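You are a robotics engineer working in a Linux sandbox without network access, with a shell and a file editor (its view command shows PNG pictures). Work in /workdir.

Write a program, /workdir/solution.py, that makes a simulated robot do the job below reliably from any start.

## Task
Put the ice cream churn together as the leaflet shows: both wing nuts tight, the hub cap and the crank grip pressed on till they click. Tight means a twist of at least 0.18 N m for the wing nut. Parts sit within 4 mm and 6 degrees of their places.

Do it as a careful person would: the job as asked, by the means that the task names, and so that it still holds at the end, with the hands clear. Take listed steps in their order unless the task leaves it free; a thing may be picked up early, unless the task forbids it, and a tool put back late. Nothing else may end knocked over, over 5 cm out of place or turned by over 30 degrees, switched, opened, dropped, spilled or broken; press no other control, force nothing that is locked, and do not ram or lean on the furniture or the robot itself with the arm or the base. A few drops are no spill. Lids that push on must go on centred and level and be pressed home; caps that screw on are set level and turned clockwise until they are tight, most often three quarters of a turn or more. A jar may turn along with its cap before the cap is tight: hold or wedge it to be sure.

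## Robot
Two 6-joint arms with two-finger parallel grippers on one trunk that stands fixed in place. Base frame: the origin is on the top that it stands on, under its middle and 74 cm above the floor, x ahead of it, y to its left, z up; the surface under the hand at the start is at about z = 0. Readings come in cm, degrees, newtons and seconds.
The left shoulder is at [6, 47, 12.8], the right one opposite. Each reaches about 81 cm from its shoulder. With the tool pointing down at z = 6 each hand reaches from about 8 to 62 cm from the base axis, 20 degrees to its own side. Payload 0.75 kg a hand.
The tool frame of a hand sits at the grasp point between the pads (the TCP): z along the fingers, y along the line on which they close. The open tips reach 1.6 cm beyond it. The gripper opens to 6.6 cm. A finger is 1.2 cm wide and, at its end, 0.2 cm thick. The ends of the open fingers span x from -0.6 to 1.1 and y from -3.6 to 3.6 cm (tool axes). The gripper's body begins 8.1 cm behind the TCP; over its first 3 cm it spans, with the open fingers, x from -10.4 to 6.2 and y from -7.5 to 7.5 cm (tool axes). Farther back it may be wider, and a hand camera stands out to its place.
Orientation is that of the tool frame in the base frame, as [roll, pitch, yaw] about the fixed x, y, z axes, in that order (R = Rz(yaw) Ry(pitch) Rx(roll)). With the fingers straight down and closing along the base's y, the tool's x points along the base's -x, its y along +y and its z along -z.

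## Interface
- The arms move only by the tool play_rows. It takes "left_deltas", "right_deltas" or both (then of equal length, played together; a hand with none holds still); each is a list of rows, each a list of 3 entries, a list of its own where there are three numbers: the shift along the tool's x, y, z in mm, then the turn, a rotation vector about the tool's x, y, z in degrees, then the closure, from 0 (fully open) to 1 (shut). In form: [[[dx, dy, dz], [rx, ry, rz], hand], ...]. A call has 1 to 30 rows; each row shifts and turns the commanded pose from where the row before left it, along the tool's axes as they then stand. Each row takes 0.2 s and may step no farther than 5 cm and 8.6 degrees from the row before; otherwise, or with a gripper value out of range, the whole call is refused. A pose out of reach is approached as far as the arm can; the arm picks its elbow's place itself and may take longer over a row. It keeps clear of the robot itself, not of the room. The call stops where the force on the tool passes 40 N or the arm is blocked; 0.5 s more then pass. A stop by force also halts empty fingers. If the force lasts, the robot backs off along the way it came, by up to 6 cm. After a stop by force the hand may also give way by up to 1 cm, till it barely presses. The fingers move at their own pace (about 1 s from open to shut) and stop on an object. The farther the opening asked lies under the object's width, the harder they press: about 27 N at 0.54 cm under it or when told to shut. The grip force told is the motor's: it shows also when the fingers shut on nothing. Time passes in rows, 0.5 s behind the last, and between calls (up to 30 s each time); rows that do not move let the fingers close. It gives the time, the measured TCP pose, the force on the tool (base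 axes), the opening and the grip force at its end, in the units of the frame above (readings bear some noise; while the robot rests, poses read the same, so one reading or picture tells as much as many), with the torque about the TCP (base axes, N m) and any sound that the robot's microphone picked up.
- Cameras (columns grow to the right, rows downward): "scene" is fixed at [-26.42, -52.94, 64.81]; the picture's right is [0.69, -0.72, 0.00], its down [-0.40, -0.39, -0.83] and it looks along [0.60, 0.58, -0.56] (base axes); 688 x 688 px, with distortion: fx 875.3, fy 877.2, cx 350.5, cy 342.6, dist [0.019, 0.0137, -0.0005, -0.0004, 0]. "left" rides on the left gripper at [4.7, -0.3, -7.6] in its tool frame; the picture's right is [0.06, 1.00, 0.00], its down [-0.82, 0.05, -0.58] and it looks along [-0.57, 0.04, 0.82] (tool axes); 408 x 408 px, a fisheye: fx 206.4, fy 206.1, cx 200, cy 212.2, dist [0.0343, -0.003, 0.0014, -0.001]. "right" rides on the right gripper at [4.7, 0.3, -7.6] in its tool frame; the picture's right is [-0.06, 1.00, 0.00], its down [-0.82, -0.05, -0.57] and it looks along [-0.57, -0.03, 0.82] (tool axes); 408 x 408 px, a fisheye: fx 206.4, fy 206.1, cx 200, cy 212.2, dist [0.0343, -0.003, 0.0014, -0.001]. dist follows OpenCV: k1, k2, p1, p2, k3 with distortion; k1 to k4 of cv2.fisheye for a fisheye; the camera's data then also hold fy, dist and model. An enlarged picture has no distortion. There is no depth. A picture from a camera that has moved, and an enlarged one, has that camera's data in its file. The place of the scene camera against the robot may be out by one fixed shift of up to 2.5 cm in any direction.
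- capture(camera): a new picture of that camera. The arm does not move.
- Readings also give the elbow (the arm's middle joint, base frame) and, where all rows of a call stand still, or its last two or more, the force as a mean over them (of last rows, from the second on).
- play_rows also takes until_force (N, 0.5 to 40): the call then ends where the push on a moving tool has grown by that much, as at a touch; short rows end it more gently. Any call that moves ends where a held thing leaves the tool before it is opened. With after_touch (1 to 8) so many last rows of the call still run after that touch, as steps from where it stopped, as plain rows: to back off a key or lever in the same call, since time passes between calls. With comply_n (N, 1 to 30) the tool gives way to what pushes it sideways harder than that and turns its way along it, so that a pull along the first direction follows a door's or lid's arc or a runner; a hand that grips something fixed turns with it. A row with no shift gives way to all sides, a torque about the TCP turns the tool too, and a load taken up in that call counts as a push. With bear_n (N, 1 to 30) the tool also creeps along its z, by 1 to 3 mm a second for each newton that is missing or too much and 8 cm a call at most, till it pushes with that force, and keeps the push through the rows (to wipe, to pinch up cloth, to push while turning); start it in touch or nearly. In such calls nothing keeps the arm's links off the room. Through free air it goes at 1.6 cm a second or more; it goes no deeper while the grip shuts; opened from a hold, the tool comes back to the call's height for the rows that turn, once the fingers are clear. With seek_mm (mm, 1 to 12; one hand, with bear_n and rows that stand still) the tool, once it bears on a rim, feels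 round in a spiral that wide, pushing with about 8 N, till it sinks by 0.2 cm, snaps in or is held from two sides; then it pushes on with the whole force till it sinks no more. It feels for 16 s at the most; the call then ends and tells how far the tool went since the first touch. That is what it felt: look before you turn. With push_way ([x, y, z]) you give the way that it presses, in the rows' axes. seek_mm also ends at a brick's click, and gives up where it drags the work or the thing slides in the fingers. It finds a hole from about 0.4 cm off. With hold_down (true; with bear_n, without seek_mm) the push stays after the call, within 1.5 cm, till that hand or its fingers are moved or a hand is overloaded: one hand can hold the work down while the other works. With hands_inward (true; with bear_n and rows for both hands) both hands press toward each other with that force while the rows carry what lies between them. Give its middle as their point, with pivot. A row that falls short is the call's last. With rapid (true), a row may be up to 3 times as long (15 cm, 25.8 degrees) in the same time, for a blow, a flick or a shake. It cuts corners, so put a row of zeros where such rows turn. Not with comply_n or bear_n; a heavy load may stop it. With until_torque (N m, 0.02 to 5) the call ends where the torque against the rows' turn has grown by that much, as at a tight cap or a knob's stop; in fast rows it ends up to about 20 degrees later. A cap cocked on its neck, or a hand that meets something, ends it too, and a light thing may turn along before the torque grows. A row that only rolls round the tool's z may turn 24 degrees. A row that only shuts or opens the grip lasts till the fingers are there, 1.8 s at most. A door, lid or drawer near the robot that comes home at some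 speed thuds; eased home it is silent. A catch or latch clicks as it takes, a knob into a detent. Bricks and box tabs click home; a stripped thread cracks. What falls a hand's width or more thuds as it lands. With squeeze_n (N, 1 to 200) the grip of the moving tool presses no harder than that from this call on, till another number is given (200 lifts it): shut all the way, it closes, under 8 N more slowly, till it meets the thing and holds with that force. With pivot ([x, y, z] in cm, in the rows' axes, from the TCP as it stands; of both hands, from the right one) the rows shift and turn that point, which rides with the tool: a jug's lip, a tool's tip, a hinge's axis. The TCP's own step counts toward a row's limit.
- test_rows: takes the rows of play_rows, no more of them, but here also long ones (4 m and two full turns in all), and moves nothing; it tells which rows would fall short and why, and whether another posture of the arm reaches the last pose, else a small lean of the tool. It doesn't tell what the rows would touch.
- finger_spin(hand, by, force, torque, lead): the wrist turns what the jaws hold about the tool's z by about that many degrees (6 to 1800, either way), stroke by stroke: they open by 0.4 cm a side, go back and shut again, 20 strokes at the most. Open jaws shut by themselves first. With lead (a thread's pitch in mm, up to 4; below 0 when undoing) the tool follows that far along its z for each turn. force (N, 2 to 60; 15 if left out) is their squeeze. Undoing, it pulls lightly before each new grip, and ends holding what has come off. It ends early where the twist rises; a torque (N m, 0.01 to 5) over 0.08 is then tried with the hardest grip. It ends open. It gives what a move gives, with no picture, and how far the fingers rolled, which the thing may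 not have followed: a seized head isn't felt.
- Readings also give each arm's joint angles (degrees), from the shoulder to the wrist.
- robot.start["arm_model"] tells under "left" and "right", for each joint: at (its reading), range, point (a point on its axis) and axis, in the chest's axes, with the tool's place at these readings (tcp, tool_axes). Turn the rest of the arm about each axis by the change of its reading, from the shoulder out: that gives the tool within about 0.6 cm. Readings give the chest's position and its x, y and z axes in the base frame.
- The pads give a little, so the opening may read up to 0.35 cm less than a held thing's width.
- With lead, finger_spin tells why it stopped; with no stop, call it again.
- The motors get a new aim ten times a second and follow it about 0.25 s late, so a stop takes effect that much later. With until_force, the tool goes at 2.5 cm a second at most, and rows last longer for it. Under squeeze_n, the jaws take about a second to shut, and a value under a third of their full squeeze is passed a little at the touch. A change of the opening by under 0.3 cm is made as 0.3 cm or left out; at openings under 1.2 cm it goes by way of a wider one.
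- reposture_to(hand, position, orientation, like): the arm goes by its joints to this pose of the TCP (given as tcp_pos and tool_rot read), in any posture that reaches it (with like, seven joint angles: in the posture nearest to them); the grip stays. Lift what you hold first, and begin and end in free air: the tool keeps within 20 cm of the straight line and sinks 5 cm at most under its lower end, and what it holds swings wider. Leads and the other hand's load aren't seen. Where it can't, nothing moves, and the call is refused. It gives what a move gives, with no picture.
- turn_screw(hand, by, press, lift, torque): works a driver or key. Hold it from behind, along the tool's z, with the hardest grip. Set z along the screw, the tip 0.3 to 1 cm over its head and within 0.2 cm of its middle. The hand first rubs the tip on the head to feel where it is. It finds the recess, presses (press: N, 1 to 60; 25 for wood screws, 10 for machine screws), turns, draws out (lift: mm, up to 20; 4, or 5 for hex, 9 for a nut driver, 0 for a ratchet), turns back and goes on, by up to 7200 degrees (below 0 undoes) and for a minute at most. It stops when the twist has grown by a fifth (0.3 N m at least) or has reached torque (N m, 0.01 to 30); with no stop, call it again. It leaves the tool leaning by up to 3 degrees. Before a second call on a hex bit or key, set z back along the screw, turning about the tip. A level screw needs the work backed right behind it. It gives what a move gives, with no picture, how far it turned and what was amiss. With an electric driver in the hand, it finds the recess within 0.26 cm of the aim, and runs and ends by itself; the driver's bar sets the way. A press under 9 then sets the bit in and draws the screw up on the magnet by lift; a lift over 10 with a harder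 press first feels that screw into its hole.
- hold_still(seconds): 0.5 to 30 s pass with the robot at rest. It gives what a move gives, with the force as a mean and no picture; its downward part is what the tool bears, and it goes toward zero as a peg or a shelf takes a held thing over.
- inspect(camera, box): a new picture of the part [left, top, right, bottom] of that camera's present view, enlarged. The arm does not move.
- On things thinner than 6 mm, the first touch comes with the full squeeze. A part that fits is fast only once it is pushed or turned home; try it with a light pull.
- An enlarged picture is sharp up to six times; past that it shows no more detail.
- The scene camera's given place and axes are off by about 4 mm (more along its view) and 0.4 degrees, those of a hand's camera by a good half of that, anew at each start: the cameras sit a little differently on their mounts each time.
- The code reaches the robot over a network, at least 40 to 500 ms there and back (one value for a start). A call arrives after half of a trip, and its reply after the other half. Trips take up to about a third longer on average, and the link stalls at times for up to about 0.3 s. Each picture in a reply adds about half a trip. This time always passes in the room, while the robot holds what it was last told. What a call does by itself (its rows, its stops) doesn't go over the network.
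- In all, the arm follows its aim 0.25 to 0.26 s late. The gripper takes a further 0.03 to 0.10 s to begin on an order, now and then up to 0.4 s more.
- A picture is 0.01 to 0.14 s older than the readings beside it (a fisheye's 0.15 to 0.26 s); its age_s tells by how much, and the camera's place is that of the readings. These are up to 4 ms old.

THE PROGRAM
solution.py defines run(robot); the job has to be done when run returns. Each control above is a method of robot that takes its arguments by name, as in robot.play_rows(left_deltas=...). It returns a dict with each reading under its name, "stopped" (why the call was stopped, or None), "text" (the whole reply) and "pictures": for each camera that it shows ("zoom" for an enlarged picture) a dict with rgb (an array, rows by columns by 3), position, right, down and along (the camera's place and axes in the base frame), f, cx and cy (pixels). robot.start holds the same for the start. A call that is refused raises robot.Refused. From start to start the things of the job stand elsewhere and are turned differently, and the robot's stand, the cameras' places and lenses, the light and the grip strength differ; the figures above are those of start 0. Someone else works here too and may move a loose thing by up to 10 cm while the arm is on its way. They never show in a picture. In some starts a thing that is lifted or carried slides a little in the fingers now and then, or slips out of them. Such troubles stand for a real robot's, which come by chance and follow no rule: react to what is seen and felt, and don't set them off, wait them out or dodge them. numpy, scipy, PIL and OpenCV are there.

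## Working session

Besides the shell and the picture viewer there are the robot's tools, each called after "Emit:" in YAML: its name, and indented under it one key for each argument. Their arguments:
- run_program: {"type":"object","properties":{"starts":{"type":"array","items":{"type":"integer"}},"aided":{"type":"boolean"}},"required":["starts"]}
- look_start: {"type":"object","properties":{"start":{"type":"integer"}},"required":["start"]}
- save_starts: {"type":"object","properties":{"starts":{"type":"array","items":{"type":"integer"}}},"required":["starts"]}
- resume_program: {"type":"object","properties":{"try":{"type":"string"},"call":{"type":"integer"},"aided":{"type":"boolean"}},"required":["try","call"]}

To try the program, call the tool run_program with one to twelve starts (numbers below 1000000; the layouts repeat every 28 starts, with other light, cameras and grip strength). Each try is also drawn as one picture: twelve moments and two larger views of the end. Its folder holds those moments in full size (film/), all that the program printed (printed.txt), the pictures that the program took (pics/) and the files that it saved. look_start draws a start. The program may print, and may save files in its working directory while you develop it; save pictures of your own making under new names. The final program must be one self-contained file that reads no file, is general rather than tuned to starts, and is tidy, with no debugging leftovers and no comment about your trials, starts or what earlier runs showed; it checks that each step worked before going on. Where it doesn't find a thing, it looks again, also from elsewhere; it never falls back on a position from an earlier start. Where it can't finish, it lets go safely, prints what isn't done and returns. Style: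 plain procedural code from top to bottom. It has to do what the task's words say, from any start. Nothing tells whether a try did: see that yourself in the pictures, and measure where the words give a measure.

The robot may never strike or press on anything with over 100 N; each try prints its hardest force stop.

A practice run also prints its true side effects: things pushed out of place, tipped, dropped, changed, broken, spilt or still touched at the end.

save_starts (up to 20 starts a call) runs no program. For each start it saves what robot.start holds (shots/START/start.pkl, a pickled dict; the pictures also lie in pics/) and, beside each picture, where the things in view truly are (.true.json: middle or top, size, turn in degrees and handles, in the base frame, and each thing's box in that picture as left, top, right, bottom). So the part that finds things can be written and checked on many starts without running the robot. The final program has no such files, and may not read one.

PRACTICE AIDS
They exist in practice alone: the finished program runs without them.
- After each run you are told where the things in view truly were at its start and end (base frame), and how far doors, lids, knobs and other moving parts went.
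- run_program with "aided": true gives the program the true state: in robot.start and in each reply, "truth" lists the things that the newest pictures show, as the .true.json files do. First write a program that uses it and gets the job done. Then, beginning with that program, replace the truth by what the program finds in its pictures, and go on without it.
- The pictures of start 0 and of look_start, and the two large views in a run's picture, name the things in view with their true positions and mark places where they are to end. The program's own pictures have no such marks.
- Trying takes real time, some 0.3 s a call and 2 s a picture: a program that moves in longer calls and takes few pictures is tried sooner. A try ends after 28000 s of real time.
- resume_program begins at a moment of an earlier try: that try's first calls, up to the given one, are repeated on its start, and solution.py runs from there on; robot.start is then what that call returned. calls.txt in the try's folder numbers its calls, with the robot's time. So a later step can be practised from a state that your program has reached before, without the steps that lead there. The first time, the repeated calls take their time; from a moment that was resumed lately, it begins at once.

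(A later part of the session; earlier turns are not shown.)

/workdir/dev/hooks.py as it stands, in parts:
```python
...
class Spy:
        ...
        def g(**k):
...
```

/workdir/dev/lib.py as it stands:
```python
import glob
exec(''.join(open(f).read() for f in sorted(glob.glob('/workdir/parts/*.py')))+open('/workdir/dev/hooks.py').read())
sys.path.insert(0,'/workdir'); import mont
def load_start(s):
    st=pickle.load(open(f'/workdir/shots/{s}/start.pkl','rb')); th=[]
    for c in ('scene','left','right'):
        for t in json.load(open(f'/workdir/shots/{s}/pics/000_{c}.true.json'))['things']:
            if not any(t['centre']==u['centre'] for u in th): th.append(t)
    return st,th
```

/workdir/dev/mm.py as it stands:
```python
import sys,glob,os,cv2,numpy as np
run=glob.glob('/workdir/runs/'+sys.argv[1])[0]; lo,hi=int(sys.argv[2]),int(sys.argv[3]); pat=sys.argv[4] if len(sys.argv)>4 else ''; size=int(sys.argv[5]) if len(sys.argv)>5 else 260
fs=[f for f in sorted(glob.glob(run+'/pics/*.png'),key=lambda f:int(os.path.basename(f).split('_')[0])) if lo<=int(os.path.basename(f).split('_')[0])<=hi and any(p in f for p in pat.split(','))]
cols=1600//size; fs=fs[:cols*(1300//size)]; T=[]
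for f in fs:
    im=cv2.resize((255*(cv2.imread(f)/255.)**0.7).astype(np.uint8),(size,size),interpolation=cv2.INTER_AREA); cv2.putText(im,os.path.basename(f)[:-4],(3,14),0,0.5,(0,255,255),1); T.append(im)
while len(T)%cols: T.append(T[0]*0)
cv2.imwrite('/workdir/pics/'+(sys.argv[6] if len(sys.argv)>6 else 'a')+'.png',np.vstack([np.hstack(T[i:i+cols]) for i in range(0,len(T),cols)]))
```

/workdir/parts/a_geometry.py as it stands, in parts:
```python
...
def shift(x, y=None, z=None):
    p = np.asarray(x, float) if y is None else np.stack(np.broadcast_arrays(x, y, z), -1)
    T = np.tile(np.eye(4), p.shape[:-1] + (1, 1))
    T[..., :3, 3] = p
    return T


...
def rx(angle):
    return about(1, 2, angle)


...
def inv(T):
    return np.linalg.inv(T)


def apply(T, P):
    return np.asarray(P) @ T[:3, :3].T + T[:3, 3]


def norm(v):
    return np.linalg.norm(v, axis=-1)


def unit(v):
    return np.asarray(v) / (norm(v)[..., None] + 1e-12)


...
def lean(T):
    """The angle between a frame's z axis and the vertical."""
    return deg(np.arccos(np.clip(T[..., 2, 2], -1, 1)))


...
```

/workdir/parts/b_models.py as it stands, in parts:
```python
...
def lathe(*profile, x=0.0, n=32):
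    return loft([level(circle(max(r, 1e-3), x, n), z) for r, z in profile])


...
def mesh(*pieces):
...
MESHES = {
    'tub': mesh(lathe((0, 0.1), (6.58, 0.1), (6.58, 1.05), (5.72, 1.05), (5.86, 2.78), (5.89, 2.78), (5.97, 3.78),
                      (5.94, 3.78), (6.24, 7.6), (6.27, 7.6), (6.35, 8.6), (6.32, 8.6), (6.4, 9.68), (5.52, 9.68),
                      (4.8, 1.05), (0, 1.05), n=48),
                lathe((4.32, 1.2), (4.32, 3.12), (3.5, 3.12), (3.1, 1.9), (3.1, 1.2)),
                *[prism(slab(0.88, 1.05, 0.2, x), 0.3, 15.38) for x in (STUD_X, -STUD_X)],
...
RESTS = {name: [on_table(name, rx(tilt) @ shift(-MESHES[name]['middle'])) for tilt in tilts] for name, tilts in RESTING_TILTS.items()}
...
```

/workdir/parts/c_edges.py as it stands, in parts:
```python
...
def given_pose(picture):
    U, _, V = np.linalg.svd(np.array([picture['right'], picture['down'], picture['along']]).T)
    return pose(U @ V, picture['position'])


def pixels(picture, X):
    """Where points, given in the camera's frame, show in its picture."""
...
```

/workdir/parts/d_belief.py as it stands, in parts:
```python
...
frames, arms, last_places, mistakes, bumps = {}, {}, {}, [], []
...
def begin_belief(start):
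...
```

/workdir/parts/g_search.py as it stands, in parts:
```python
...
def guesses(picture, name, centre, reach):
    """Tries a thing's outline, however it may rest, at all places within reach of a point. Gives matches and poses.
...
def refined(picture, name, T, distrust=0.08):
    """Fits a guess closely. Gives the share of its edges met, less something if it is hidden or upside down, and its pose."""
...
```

View /workdir/pics/a.png

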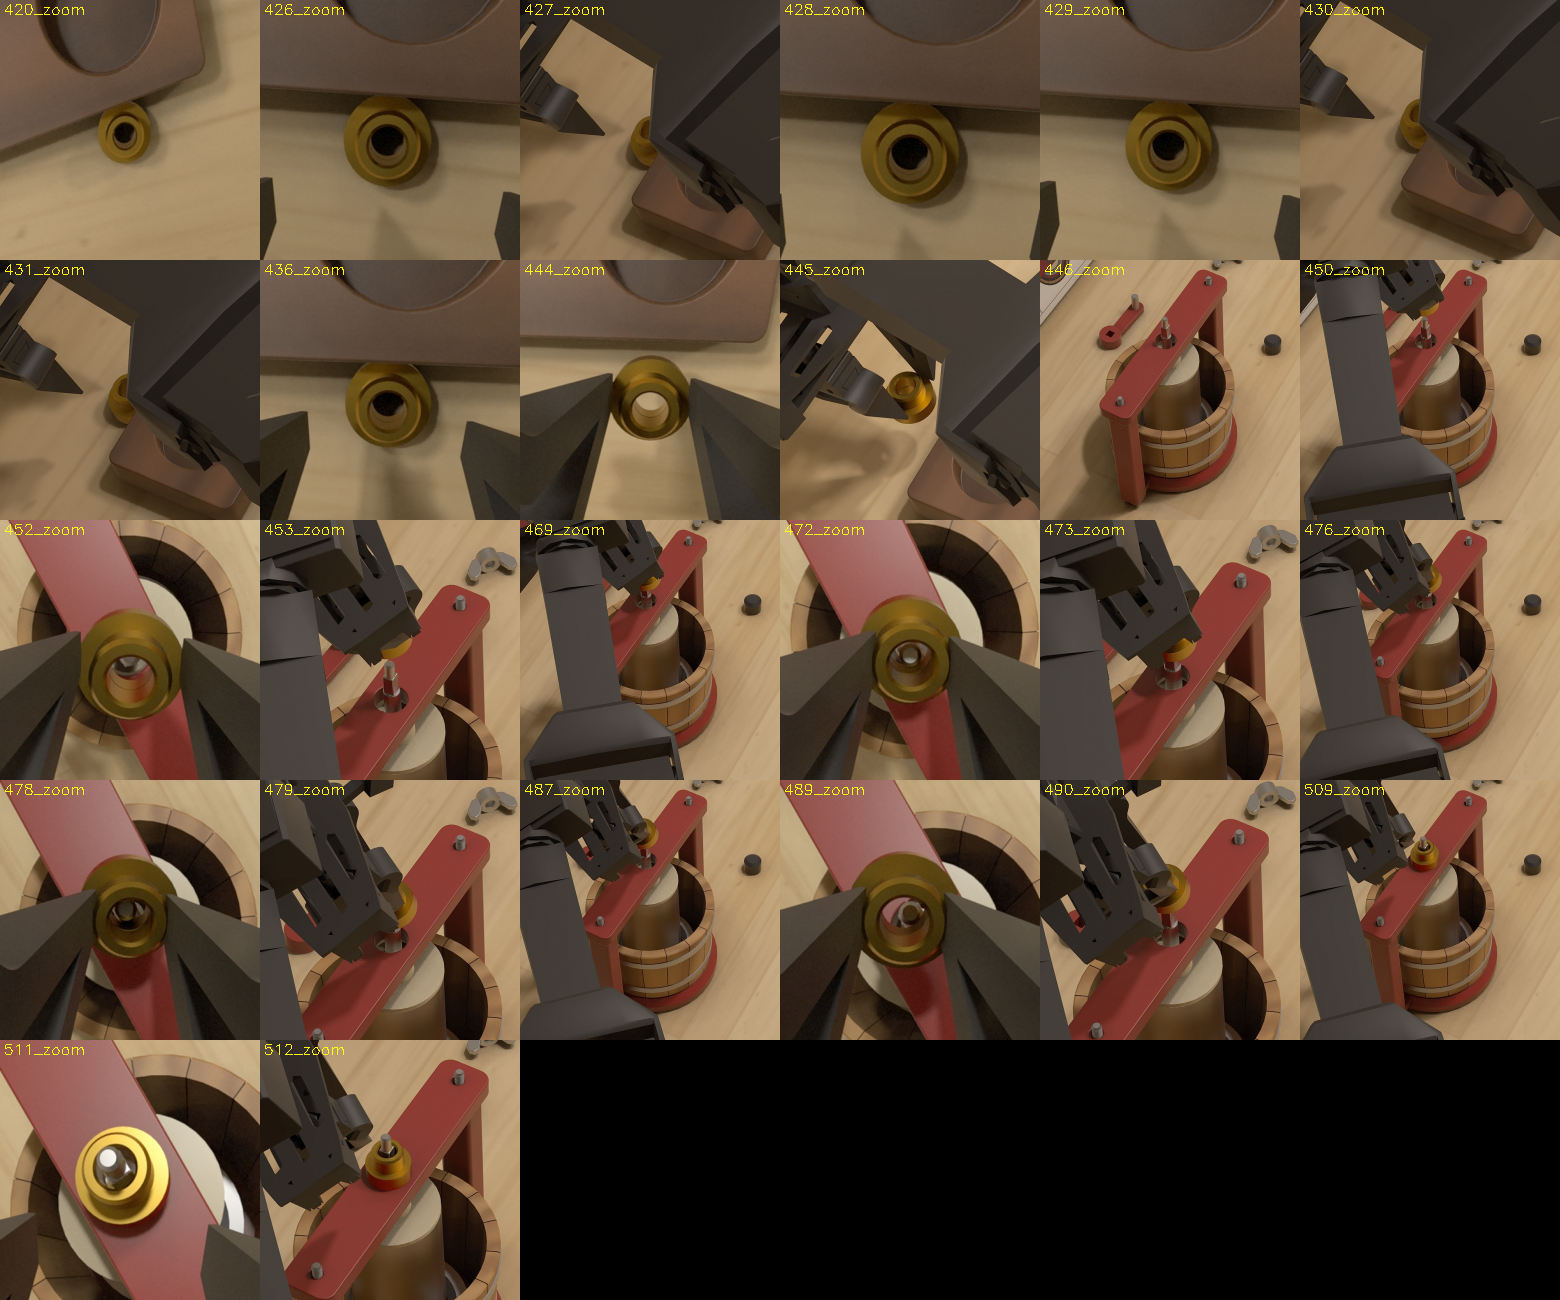

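```bash
cd /workdir && cat > dev/t18.py <<'E'
exec(open('/workdir/dev/lib.py').read())
st,th=load_start(0); begin_belief(st)
LAY=json.load(open('/workdir/dev/layouts.json'))
MESHES['spigot']=mesh(lathe((0.91,0.7),(0.91,1.0),(0,1.0)))
def blockers_in(c,n): return [],np.zeros((0,4))
def load(f):
    d=json.load(open(f)); d['rgb']=cv2.imread(f[:-4]+'png')[...,::-1].copy(); d['camera']='scene'; frames['scene']['pose']=given_pose(d); return d
def test(f,P,tag):
    d=load(f); C=given_pose(d)
    c=C[:3,3]+C[:3,2]*(1.5-C[2,3])/C[2,2]
    keep=RESTS['bush']; RESTS['bush']=keep[:1]; g=guesses(d,'bush',c,2.0); RESTS['bush']=keep
    s,T=refined(d,'bush',g[0][1],0); s,T=refined(d,'bush',T,0)
    out=[s]+[refined(d,'bush',T@shift(0,0,z)@rx(180)@shift(0,0,-z),0)[0] for z in (1.0,1.5)]+[refined(d,'spigot',T@shift(0,0,z),0)[0] for z in (1,2)]
    print(tag,os.path.basename(f),np.array(out),'view %.0f'%(180-lean(C)))
for n in (420,426,428,429,436): test('/workdir/runs/057_start161/pics/%d_zoom.json'%n,None,'DOWN')
for run in sorted(glob.glob('/workdir/runs/057_*')+glob.glob('/workdir/runs/053_*')+glob.glob('/workdir/runs/050_*')):
    t=[t for t in LAY[str(int(run.split('start')[-1])%28)] if t['name']=='brass bush'][0]
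    if t['tilt']>5: continue
    for f in sorted(glob.glob(run+'/pics/[2-5]??_zoom.json')):
        d=json.load(open(f)); v=np.array(t['centre'])-d['position']
        if 12<norm(v)<20 and unit(v)@d['along']>0.97: test(f,None,run[-3:]); break
E
time python dev/t18.py
```

```text
Traceback (most recent call last):
  File "/workdir/dev/t18.py", line 15, in <module>
    for n in (420,426,428,429,436): test('/workdir/runs/057_start161/pics/%d_zoom.json'%n,None,'DOWN')
                                    ~~~~^^^^^^^^^^^^^^^^^^^^^^^^^^^^^^^^^^^^^^^^^^^^^^^^^^^^^^^^^^^^^^
  File "/workdir/dev/t18.py", line 12, in test
    s,T=refined(d,'bush',g[0][1],0); s,T=refined(d,'bush',T,0)
                         ~^^^
IndexError: list index out of range

real	0m0.557s
user	0m0.684s
sys	0m0.055s
```

```bash
cd /workdir && awk 'NR>1 && $2-p>9 && $2<1300 {printf "%s:%s(%d) ", $1,$4,$2-p} {p=$2}' runs/057_start155/calls.txt; python dev/mm.py 057_start155 440 680 left.png,right.png,scene 260 a; sed -n '/^def spots/,/^def sight/p;/^def search/,/^def go_to_station/p' parts/g_search.py
```

```text
453:play_rows(32) 661:play_rows(9) 695:play_rows(12) 719:play_rows(11) 738:play_rows(10) 754:play_rows(12) 775:play_rows(11) 788:play_rows(11) 805:play_rows(11) def spots(picture, apart):
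    """Places on the open table, within reach and off any sheet of paper, where edges of several directions meet; the plainest first."""
    sheets = cv2.GaussianBlur(paper_map(picture)[1][1:-1, 1:-1], (0, 0), 5 / CELL) > 0.6
    cells = table_in_sight(picture) & (cv2.distanceTransform(1 - sheets.astype(np.uint8), cv2.DIST_L2, 3) * CELL > 5)
    cells &= np.minimum(*[norm(TABLE - SHOULDER[hand]) for hand in HANDS]) < 70
    maps = np.array([cv2.GaussianBlur(on_cells(picture, layer) * cells, (0, 0), 0.9 / CELL) for layer in edge_maps(picture, 1)])
    strength = np.sqrt(maps * np.roll(maps, 6, 0)).mean(0) * cells
    found = []
    while strength.max() > 0.16:
        found.append(TABLE.reshape(-1, 3)[strength.argmax()])
        strength[norm(TABLE - found[-1]) < apart] = 0
    return found


def sight(picture, name):
def search(robot, camera, near, askew):
    """Looks for the missing things in a camera's view: the large by their outlines, the small spot by spot.
    Those named as askew are sought in any attitude at the first few spots."""
    picture = shoot(robot, camera)
    study(picture, landmarks())
    for name in missing(LARGE):
        find_large(robot, camera, picture, name)
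    for spot in sorted(spots(picture, 3.5), key=lambda spot: norm((spot - near)[:2]))[:18]:
        small = [name for name in missing() if name not in LARGE]
        if small and table_in_sight(picture)[tuple(cells_behind(spot, spot))]:
            recognise(shoot(robot, camera, spot, 5.5), small, spot)
    for name in askew:
        for spot in sorted(spots(picture, 3 + MESHES[kind(name)]['radius'])[:8], key=lambda spot: norm((spot - near)[:2]))[:3]:
            if name not in frames:
                find_askew(robot, camera, name, spot)


def go_to_station(robot, hand, place, bearing):
```

View /workdir/pics/a.png

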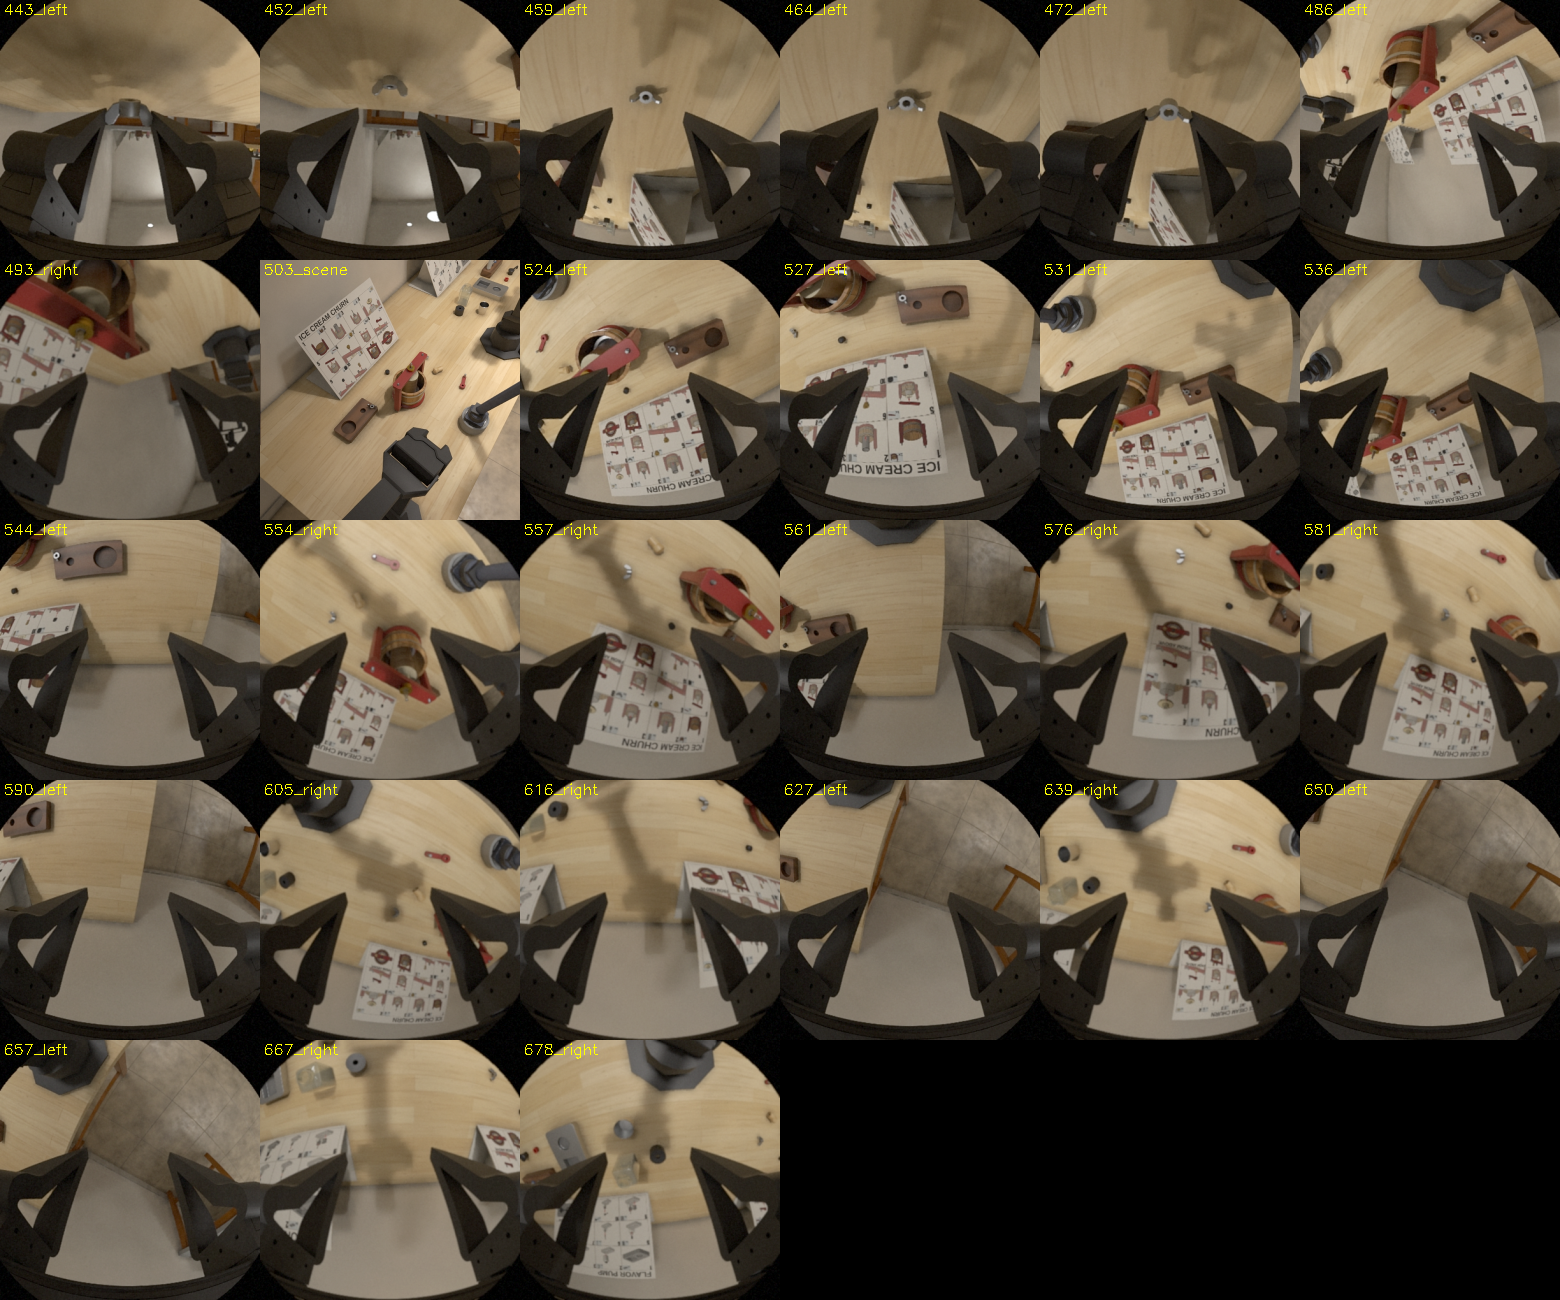

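```bash
cd /workdir && cat runs/057_start161/pics/426_zoom.json | head -c 600; echo; python - <<'E'
s=open('/workdir/dev/t18.py').read()
s=s.replace("c=C[:3,3]+C[:3,2]*(1.5-C[2,3])/C[2,2]","w=len(d['rgb'])/2; ray=C[:3,:3]@((w-d['cx'])/d['f'],(w-d['cy'])/d['f'],1); c=C[:3,3]+ray*(1.5-C[2,3])/ray[2]")
s=s.replace("unit(v)@d['along']>0.97","norm(pixels(d,apply(inv(given_pose(d)),t['centre']))-204)<130 and d['f']>500")
open('/workdir/dev/t18.py','w').write(s)
E
time python dev/t18.py
```

```text
{"position": [42.54, 37.17, 15.93], "right": [-0.1597, 0.9868, -0.0262], "down": [0.8942, 0.1557, 0.4197], "along": [0.4182, 0.0436, -0.9073], "f": 725.5, "cx": 199.8, "cy": 471.9, "age_s": 0.223}
DOWN 420_zoom.json [0.66 0.69 0.69 0.55 0.7 ] view 36
DOWN 426_zoom.json [0.61 0.67 0.65 0.67 0.64] view 25
DOWN 428_zoom.json [0.63 0.63 0.63 0.61 0.76] view 25
DOWN 429_zoom.json [0.62 0.67 0.67 0.68 0.78] view 25
DOWN 436_zoom.json [0.58 0.6  0.59 0.68 0.78] view 25
119 386_zoom.json [0.73 0.32 0.49 0.19 0.38] view 35
121 316_zoom.json [0.82 0.5  0.51 0.16 0.01] view 14
122 420_zoom.json [0.82 0.28 0.41 0.17 0.12] view 72
123 485_zoom.json [0.75 0.5  0.5  0.03 0.29] view 24
124 396_zoom.json [0.77 0.36 0.43 0.27 0.38] view 46
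125 309_zoom.json [0.73 0.34 0.42 0.25 0.35] view 57
126 395_zoom.json [0.74 0.33 0.53 0.24 0.39] view 33
127 310_zoom.json [0.73 0.31 0.43 0.23 0.35] view 47
142 359_zoom.json [0.69 0.22 0.46 0.11 0.3 ] view 35
143 381_zoom.json [0.79 0.36 0.44 0.21 0.32] view 44
144 304_zoom.json [0.77 0.36 0.43 0.27 0.39] view 43
145 401_zoom.json [0.75 0.31 0.42 0.24 0.15] view 65
146 325_zoom.json [0.78 0.33 0.43 0.19 0.28] view 41
148 311_zoom.json [0.81 0.28 0.4  0.13 0.14] view 62
149 343_zoom.json [0.77 0.52 0.52 0.05 0.3 ] view 26
150 404_zoom.json [0.81 0.31 0.41 0.15 0.14] view 72
151 335_zoom.json [0.76 0.51 0.51 0.15 0.28] view 24
152 395_zoom.json [0.74 0.29 0.41 0.17 0.3 ] view 46
153 332_zoom.json [0.68 0.28 0.36 0.18 0.24] view 57
154 372_zoom.json [0.82 0.33 0.43 0.29 0.25] view 55
155 369_zoom.json [0.73 0.32 0.43 0.23 0.36] view 47
156 309_zoom.json [0.01 0.   0.01 0.   0.08] view 46
157 339_zoom.json [0.76 0.31 0.39 0.28 0.27] view 44
158 308_zoom.json [0.73 0.28 0.45 0.29 0.3 ] view 36
159 457_zoom.json [0.7  0.27 0.45 0.15 0.29] view 36
160 328_zoom.json [0.76 0.27 0.36 0.28 0.27] view 57
180 419_zoom.json [0.73 0.37 0.46 0.25 0.43] view 46
real	0m5.232s
user	0m4.548s
sys	0m0.084s
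```

```bash
cd /workdir; wc -l parts/*.py; cat parts/i_job.py; cat dev/p1.py
```

```text
   172 parts/a_geometry.py
   193 parts/b_models.py
   201 parts/c_edges.py
   217 parts/d_belief.py
   299 parts/e_planning.py
   239 parts/f_motion.py
   298 parts/g_search.py
   517 parts/h_skills.py
   183 parts/i_job.py
  2319 total


# ---------------------------------------------------------------- the job

ATTEMPTS, MOST_BUMPS = 15, 4


def over_tub(T):
    return 'tub' in frames and norm((T - place_of('tub'))[:2, 3]) < 13


def draw_back(robot, hand):
    """Takes a hand that is down among things straight up, along its fingers first if it is empty."""
    load = held_by(hand)
    if not load and place_of(hand)[2, 3] < (26 if over_tub(place_of(hand)) else 16):
        set_opening(robot, hand, min(max(arms[hand]['opening'] + 1.0, 3.0), FULL_OPENING))
        retreat(robot, hand, -2.5 * place_of(hand)[:3, 2])
    lowest = height_of(carried(place_of(load), skin(load))) if load else place_of(hand)[2, 3] - 2
    rise = (22 if over_tub(place_of(hand)) else 6) - lowest
    if rise > 1:
        retreat(robot, hand, (0, 0, rise))


def empty_hands(robot):
    """After a setback: lifts the hands clear and sets down what they still hold, at worst just as it hangs."""
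    for hand in HANDS:
        name = held_by(hand)
        if name:
            send(robot, hand, [arms[hand]['command']])
            say('  opening', arms[hand]['opening'])
            if arms[hand]['opening'] < 0.2:
                forget(name)
        draw_back(robot, hand)
        if held_by(hand):
            loosen(name, (0.3, 0.05, 0.3), (2, 8, 4), grip_point(name))
            watch_load(robot, hand, name)
            rests = RESTS[kind(name)] + aslant(name)
            poses = np.vstack([T @ equal_frames(name) for T in table_poses(name, rests)])
            if not np.isfinite(setting_costs(hand, name, poses, LIFT).min()):
                poses = np.array(table_poses(name, [on_table(name, pose(place_of(name)))]))
            set_down(robot, hand, name, poses)


def churn_pictures(robot, name, point):
    """Pictures of a point on the churn from the scene camera and from two places of the hands, well back from it."""
    def picture_by(camera):
        picture = shoot(robot, camera, point, 5 + MESHES[kind(name)]['radius'])
        return [picture] if picture and sight(picture, name) else []

    options = []
    for hand in HANDS:
        bearings, tilts = [a.ravel() for a in np.meshgrid(heading(point - SHOULDER[hand]) + np.arange(-90, 91, 15), (30, 40, 50))]
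        tools = shift(point) @ pointing(bearings, tilts) @ shift(2, 0, -8 - MESHES[kind(name)]['radius'])
        costs = awkwardness(hand, np.stack([tools, tools], 1), FULL_OPENING, obstacles() + lost_things()) + chance.random(len(tools))
        options += [(cost, hand, bearing, T) for cost, bearing, T in zip(costs, bearings, tools) if np.isfinite(cost)]
    pictures = picture_by('scene')
    while options and len(pictures) < 3:
        _, hand, bearing, T = min(options, key=lambda option: option[0])
        options = [option for option in options if abs(wrap(option[2] - bearing)) > 50]
        park(robot, other_hand(hand))
        set_opening(robot, hand, FULL_OPENING)
        travel(robot, hand, joints_for(hand, T)[0])
        look(robot, hand, landmarks(), middle_of('tub'), 10, scene=False)
        pictures += picture_by(hand)
    return pictures


def find_on_churn(robot, name):
    """Looks whether a part that was lost over the tub has come to rest on the churn, on its seat or askew."""
    watch_tub(robot)
    if 'crank' in fitted():
        follow_crank(shoot(robot, 'scene', place_of('crank')[:3, 3] + (0, 0, 1.5), 8), 'crank')
    _, base, _, entry, _, _ = SEATS[kind(name)]
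    was = last_places[name]
    seat = min(place_of('tub') @ seats_for(name, base), key=lambda T: norm((T - was)[:3, 3]) + norm(turn_of(inv(T) @ was)) / 100)
    pictures = churn_pictures(robot, name, apply(seat, MESHES[kind(name)]['middle']) + (0, 0, entry / 2))
    above_seat = shift(0, 0, chance.uniform(0, entry + 1, 100)) @ seat @ rz(chance.uniform(0, SYMMETRY[kind(name)], 100))
    anyhow = scattered(name, seat[:3, 3] * (1, 1, 0) + (0, 0, 14), (5, 5, 4), 200)
    score, T = free_fit(pictures, name, [*above_seat, *anyhow, *[seat] * 10])
    say('  on churn?', name, score, (inv(seat) @ T)[:3, 3], lean(T)); against_truth([name]); [debug_picture(p, name, T) for p in pictures]
    assume(name, 'tub', inv(place_of('tub')) @ T, 0.25, 3)
    if score > 0.45 and norm(off_seat(name)[:3, 3]) < 1 and lean(T) < 12:
        point = T[:3, 3] * (1, 1, 0) + (0, 0, 24)
        hand, stance, roll = choose_stance(name, point, np.array([[-90], [0], [90]]), FULL_OPENING)
        park(robot, other_hand(hand))
        set_opening(robot, hand, FULL_OPENING)
        travel(robot, hand, joints_for(hand, tip_at(point, stance, roll))[0])
        confirm(robot, hand, name)
    elif score > 0.65:
        attach(name, None)
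    else:
        del frames[name]


def find_again(robot, name):
    """Looks for a lost part, beginning where it was last seen, and for any other that it has knocked aside."""
    was = last_places.get(name, shift(MIDDLE))
    park_both(robot)
    if over_tub(was) and height_of(carried(was, skin(name))) > 1.5:
        find_on_churn(robot, name)
        park_both(robot)
    for other in PARTS:
        if other in frames and frames[other]['parent'] is None and other != name:
            picture = shoot(robot, 'scene', middle_of(other), MESHES[kind(other)]['radius'] + 3)
            if (study(picture, [other]).get(other) or 1) < 0.42:
                forget(other)
    if missing(PARTS):
        find(robot, missing(PARTS), was[:3, 3])
    if name not in frames and not find(robot, [name], was[:3, 3], askew=[name]):
        raise Setback('the %s is nowhere to be seen' % name)


def bring(robot, name, jitter):
    """Brings a part to its seat, by way of the table if need be."""
    _, base, _, height, _, _ = SEATS[kind(name)]
    for _ in range(6):
        plan = plan_move(name, place_of('tub') @ seats_for(name, base), height + 2, jitter)
        hand, same, grasp, width, stops = plan or plan_pinch(name, jitter)
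        say('plan', name, hand, 'tilt %.0f' % deg(np.arctan2(-grasp[2, 0], -grasp[2, 2])), None if stops is None else (stops[0][:3, 3], int(lean(stops[0]))), 'at', apply(grasp, (PAD_X, 0, 1)), '' if plan else 'PINCH')
        take(robot, name, hand, same, grasp, width, anyhow=not plan)
        if stops is None:
            return put_on(robot, hand, name)
        set_down(robot, hand, name, stops)
    raise Setback('the %s does not get any nearer to its place' % name)


def do_step(robot, name):
    """Fits one part and makes it fast. After a setback it clears up, looks again and tries anew, unless it keeps bumping into things."""
    heard.clear()
    earlier = len(bumps)
    for attempt in range(ATTEMPTS):
        if len(bumps) - earlier >= MOST_BUMPS:
            break
        try:
            if attempt:
                empty_hands(robot)
            if name in BENEATH and BENEATH[name] not in fitted() and not do_step(robot, BENEATH[name]):
                return False
            if name not in frames:
                find_again(robot, name)
            if name not in fitted():
                bring(robot, name, attempt / 2)
                checkpoint(name + ' on')
            if kind(name) == 'nut':
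                screw_down(robot, name)
            if name in ('cap', 'grip') and name not in latched:
                press_home(robot, name)
            if name == 'grip':
                if 'cap' not in frames:
                    find_again(robot, 'cap')
                if 'cap' not in fitted():
                    bring(robot, 'cap', attempt / 2)
                if 'cap' not in latched:
                    press_home(robot, 'cap')
                trim_crank(robot)
            checkpoint(name + ' done'); against_truth([name], 'tub')
            return True
        except (Setback, robot.Refused) as trouble:
            print('Setback with the %s: %s.' % (name, trouble))
    return False


def stand_clear(robot):
    for _ in range(3):
        try:
            empty_hands(robot)
            return park_both(robot)
        except (Setback, robot.Refused) as trouble:
            print('Setback in standing clear: %s.' % trouble)


def run(robot):
    begin_belief(robot.start)
    begin_motion()
    try:
        survey(robot)
    except (Setback, robot.Refused) as trouble:
        print('Setback in looking round: %s.' % trouble)
    left = list(PARTS)
    while left and 'tub' in frames and do_step(robot, left[0]):
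        left.pop(0)
    stand_clear(robot)
    print('Not done: %s.' % ', '.join(left) if left else 'The churn is together.')
import re
def sub(f,a,b,n=1):
    p='/workdir/parts/'+f; s=open(p).read()
    assert s.count(a)==n,(f,a,s.count(a)); open(p,'w').write(s.replace(a,b))
def func(f,name,new):
    p='/workdir/parts/'+f; s=open(p).read()
    m=re.search(r'^def '+name+r'\(.*?(?=\n\n\n|\Z)',s,re.S|re.M); assert m,name
    open(p,'w').write(s[:m.start()]+new.strip('\n')+('\n' if m.end()==len(s) else '')+s[m.end():])
```

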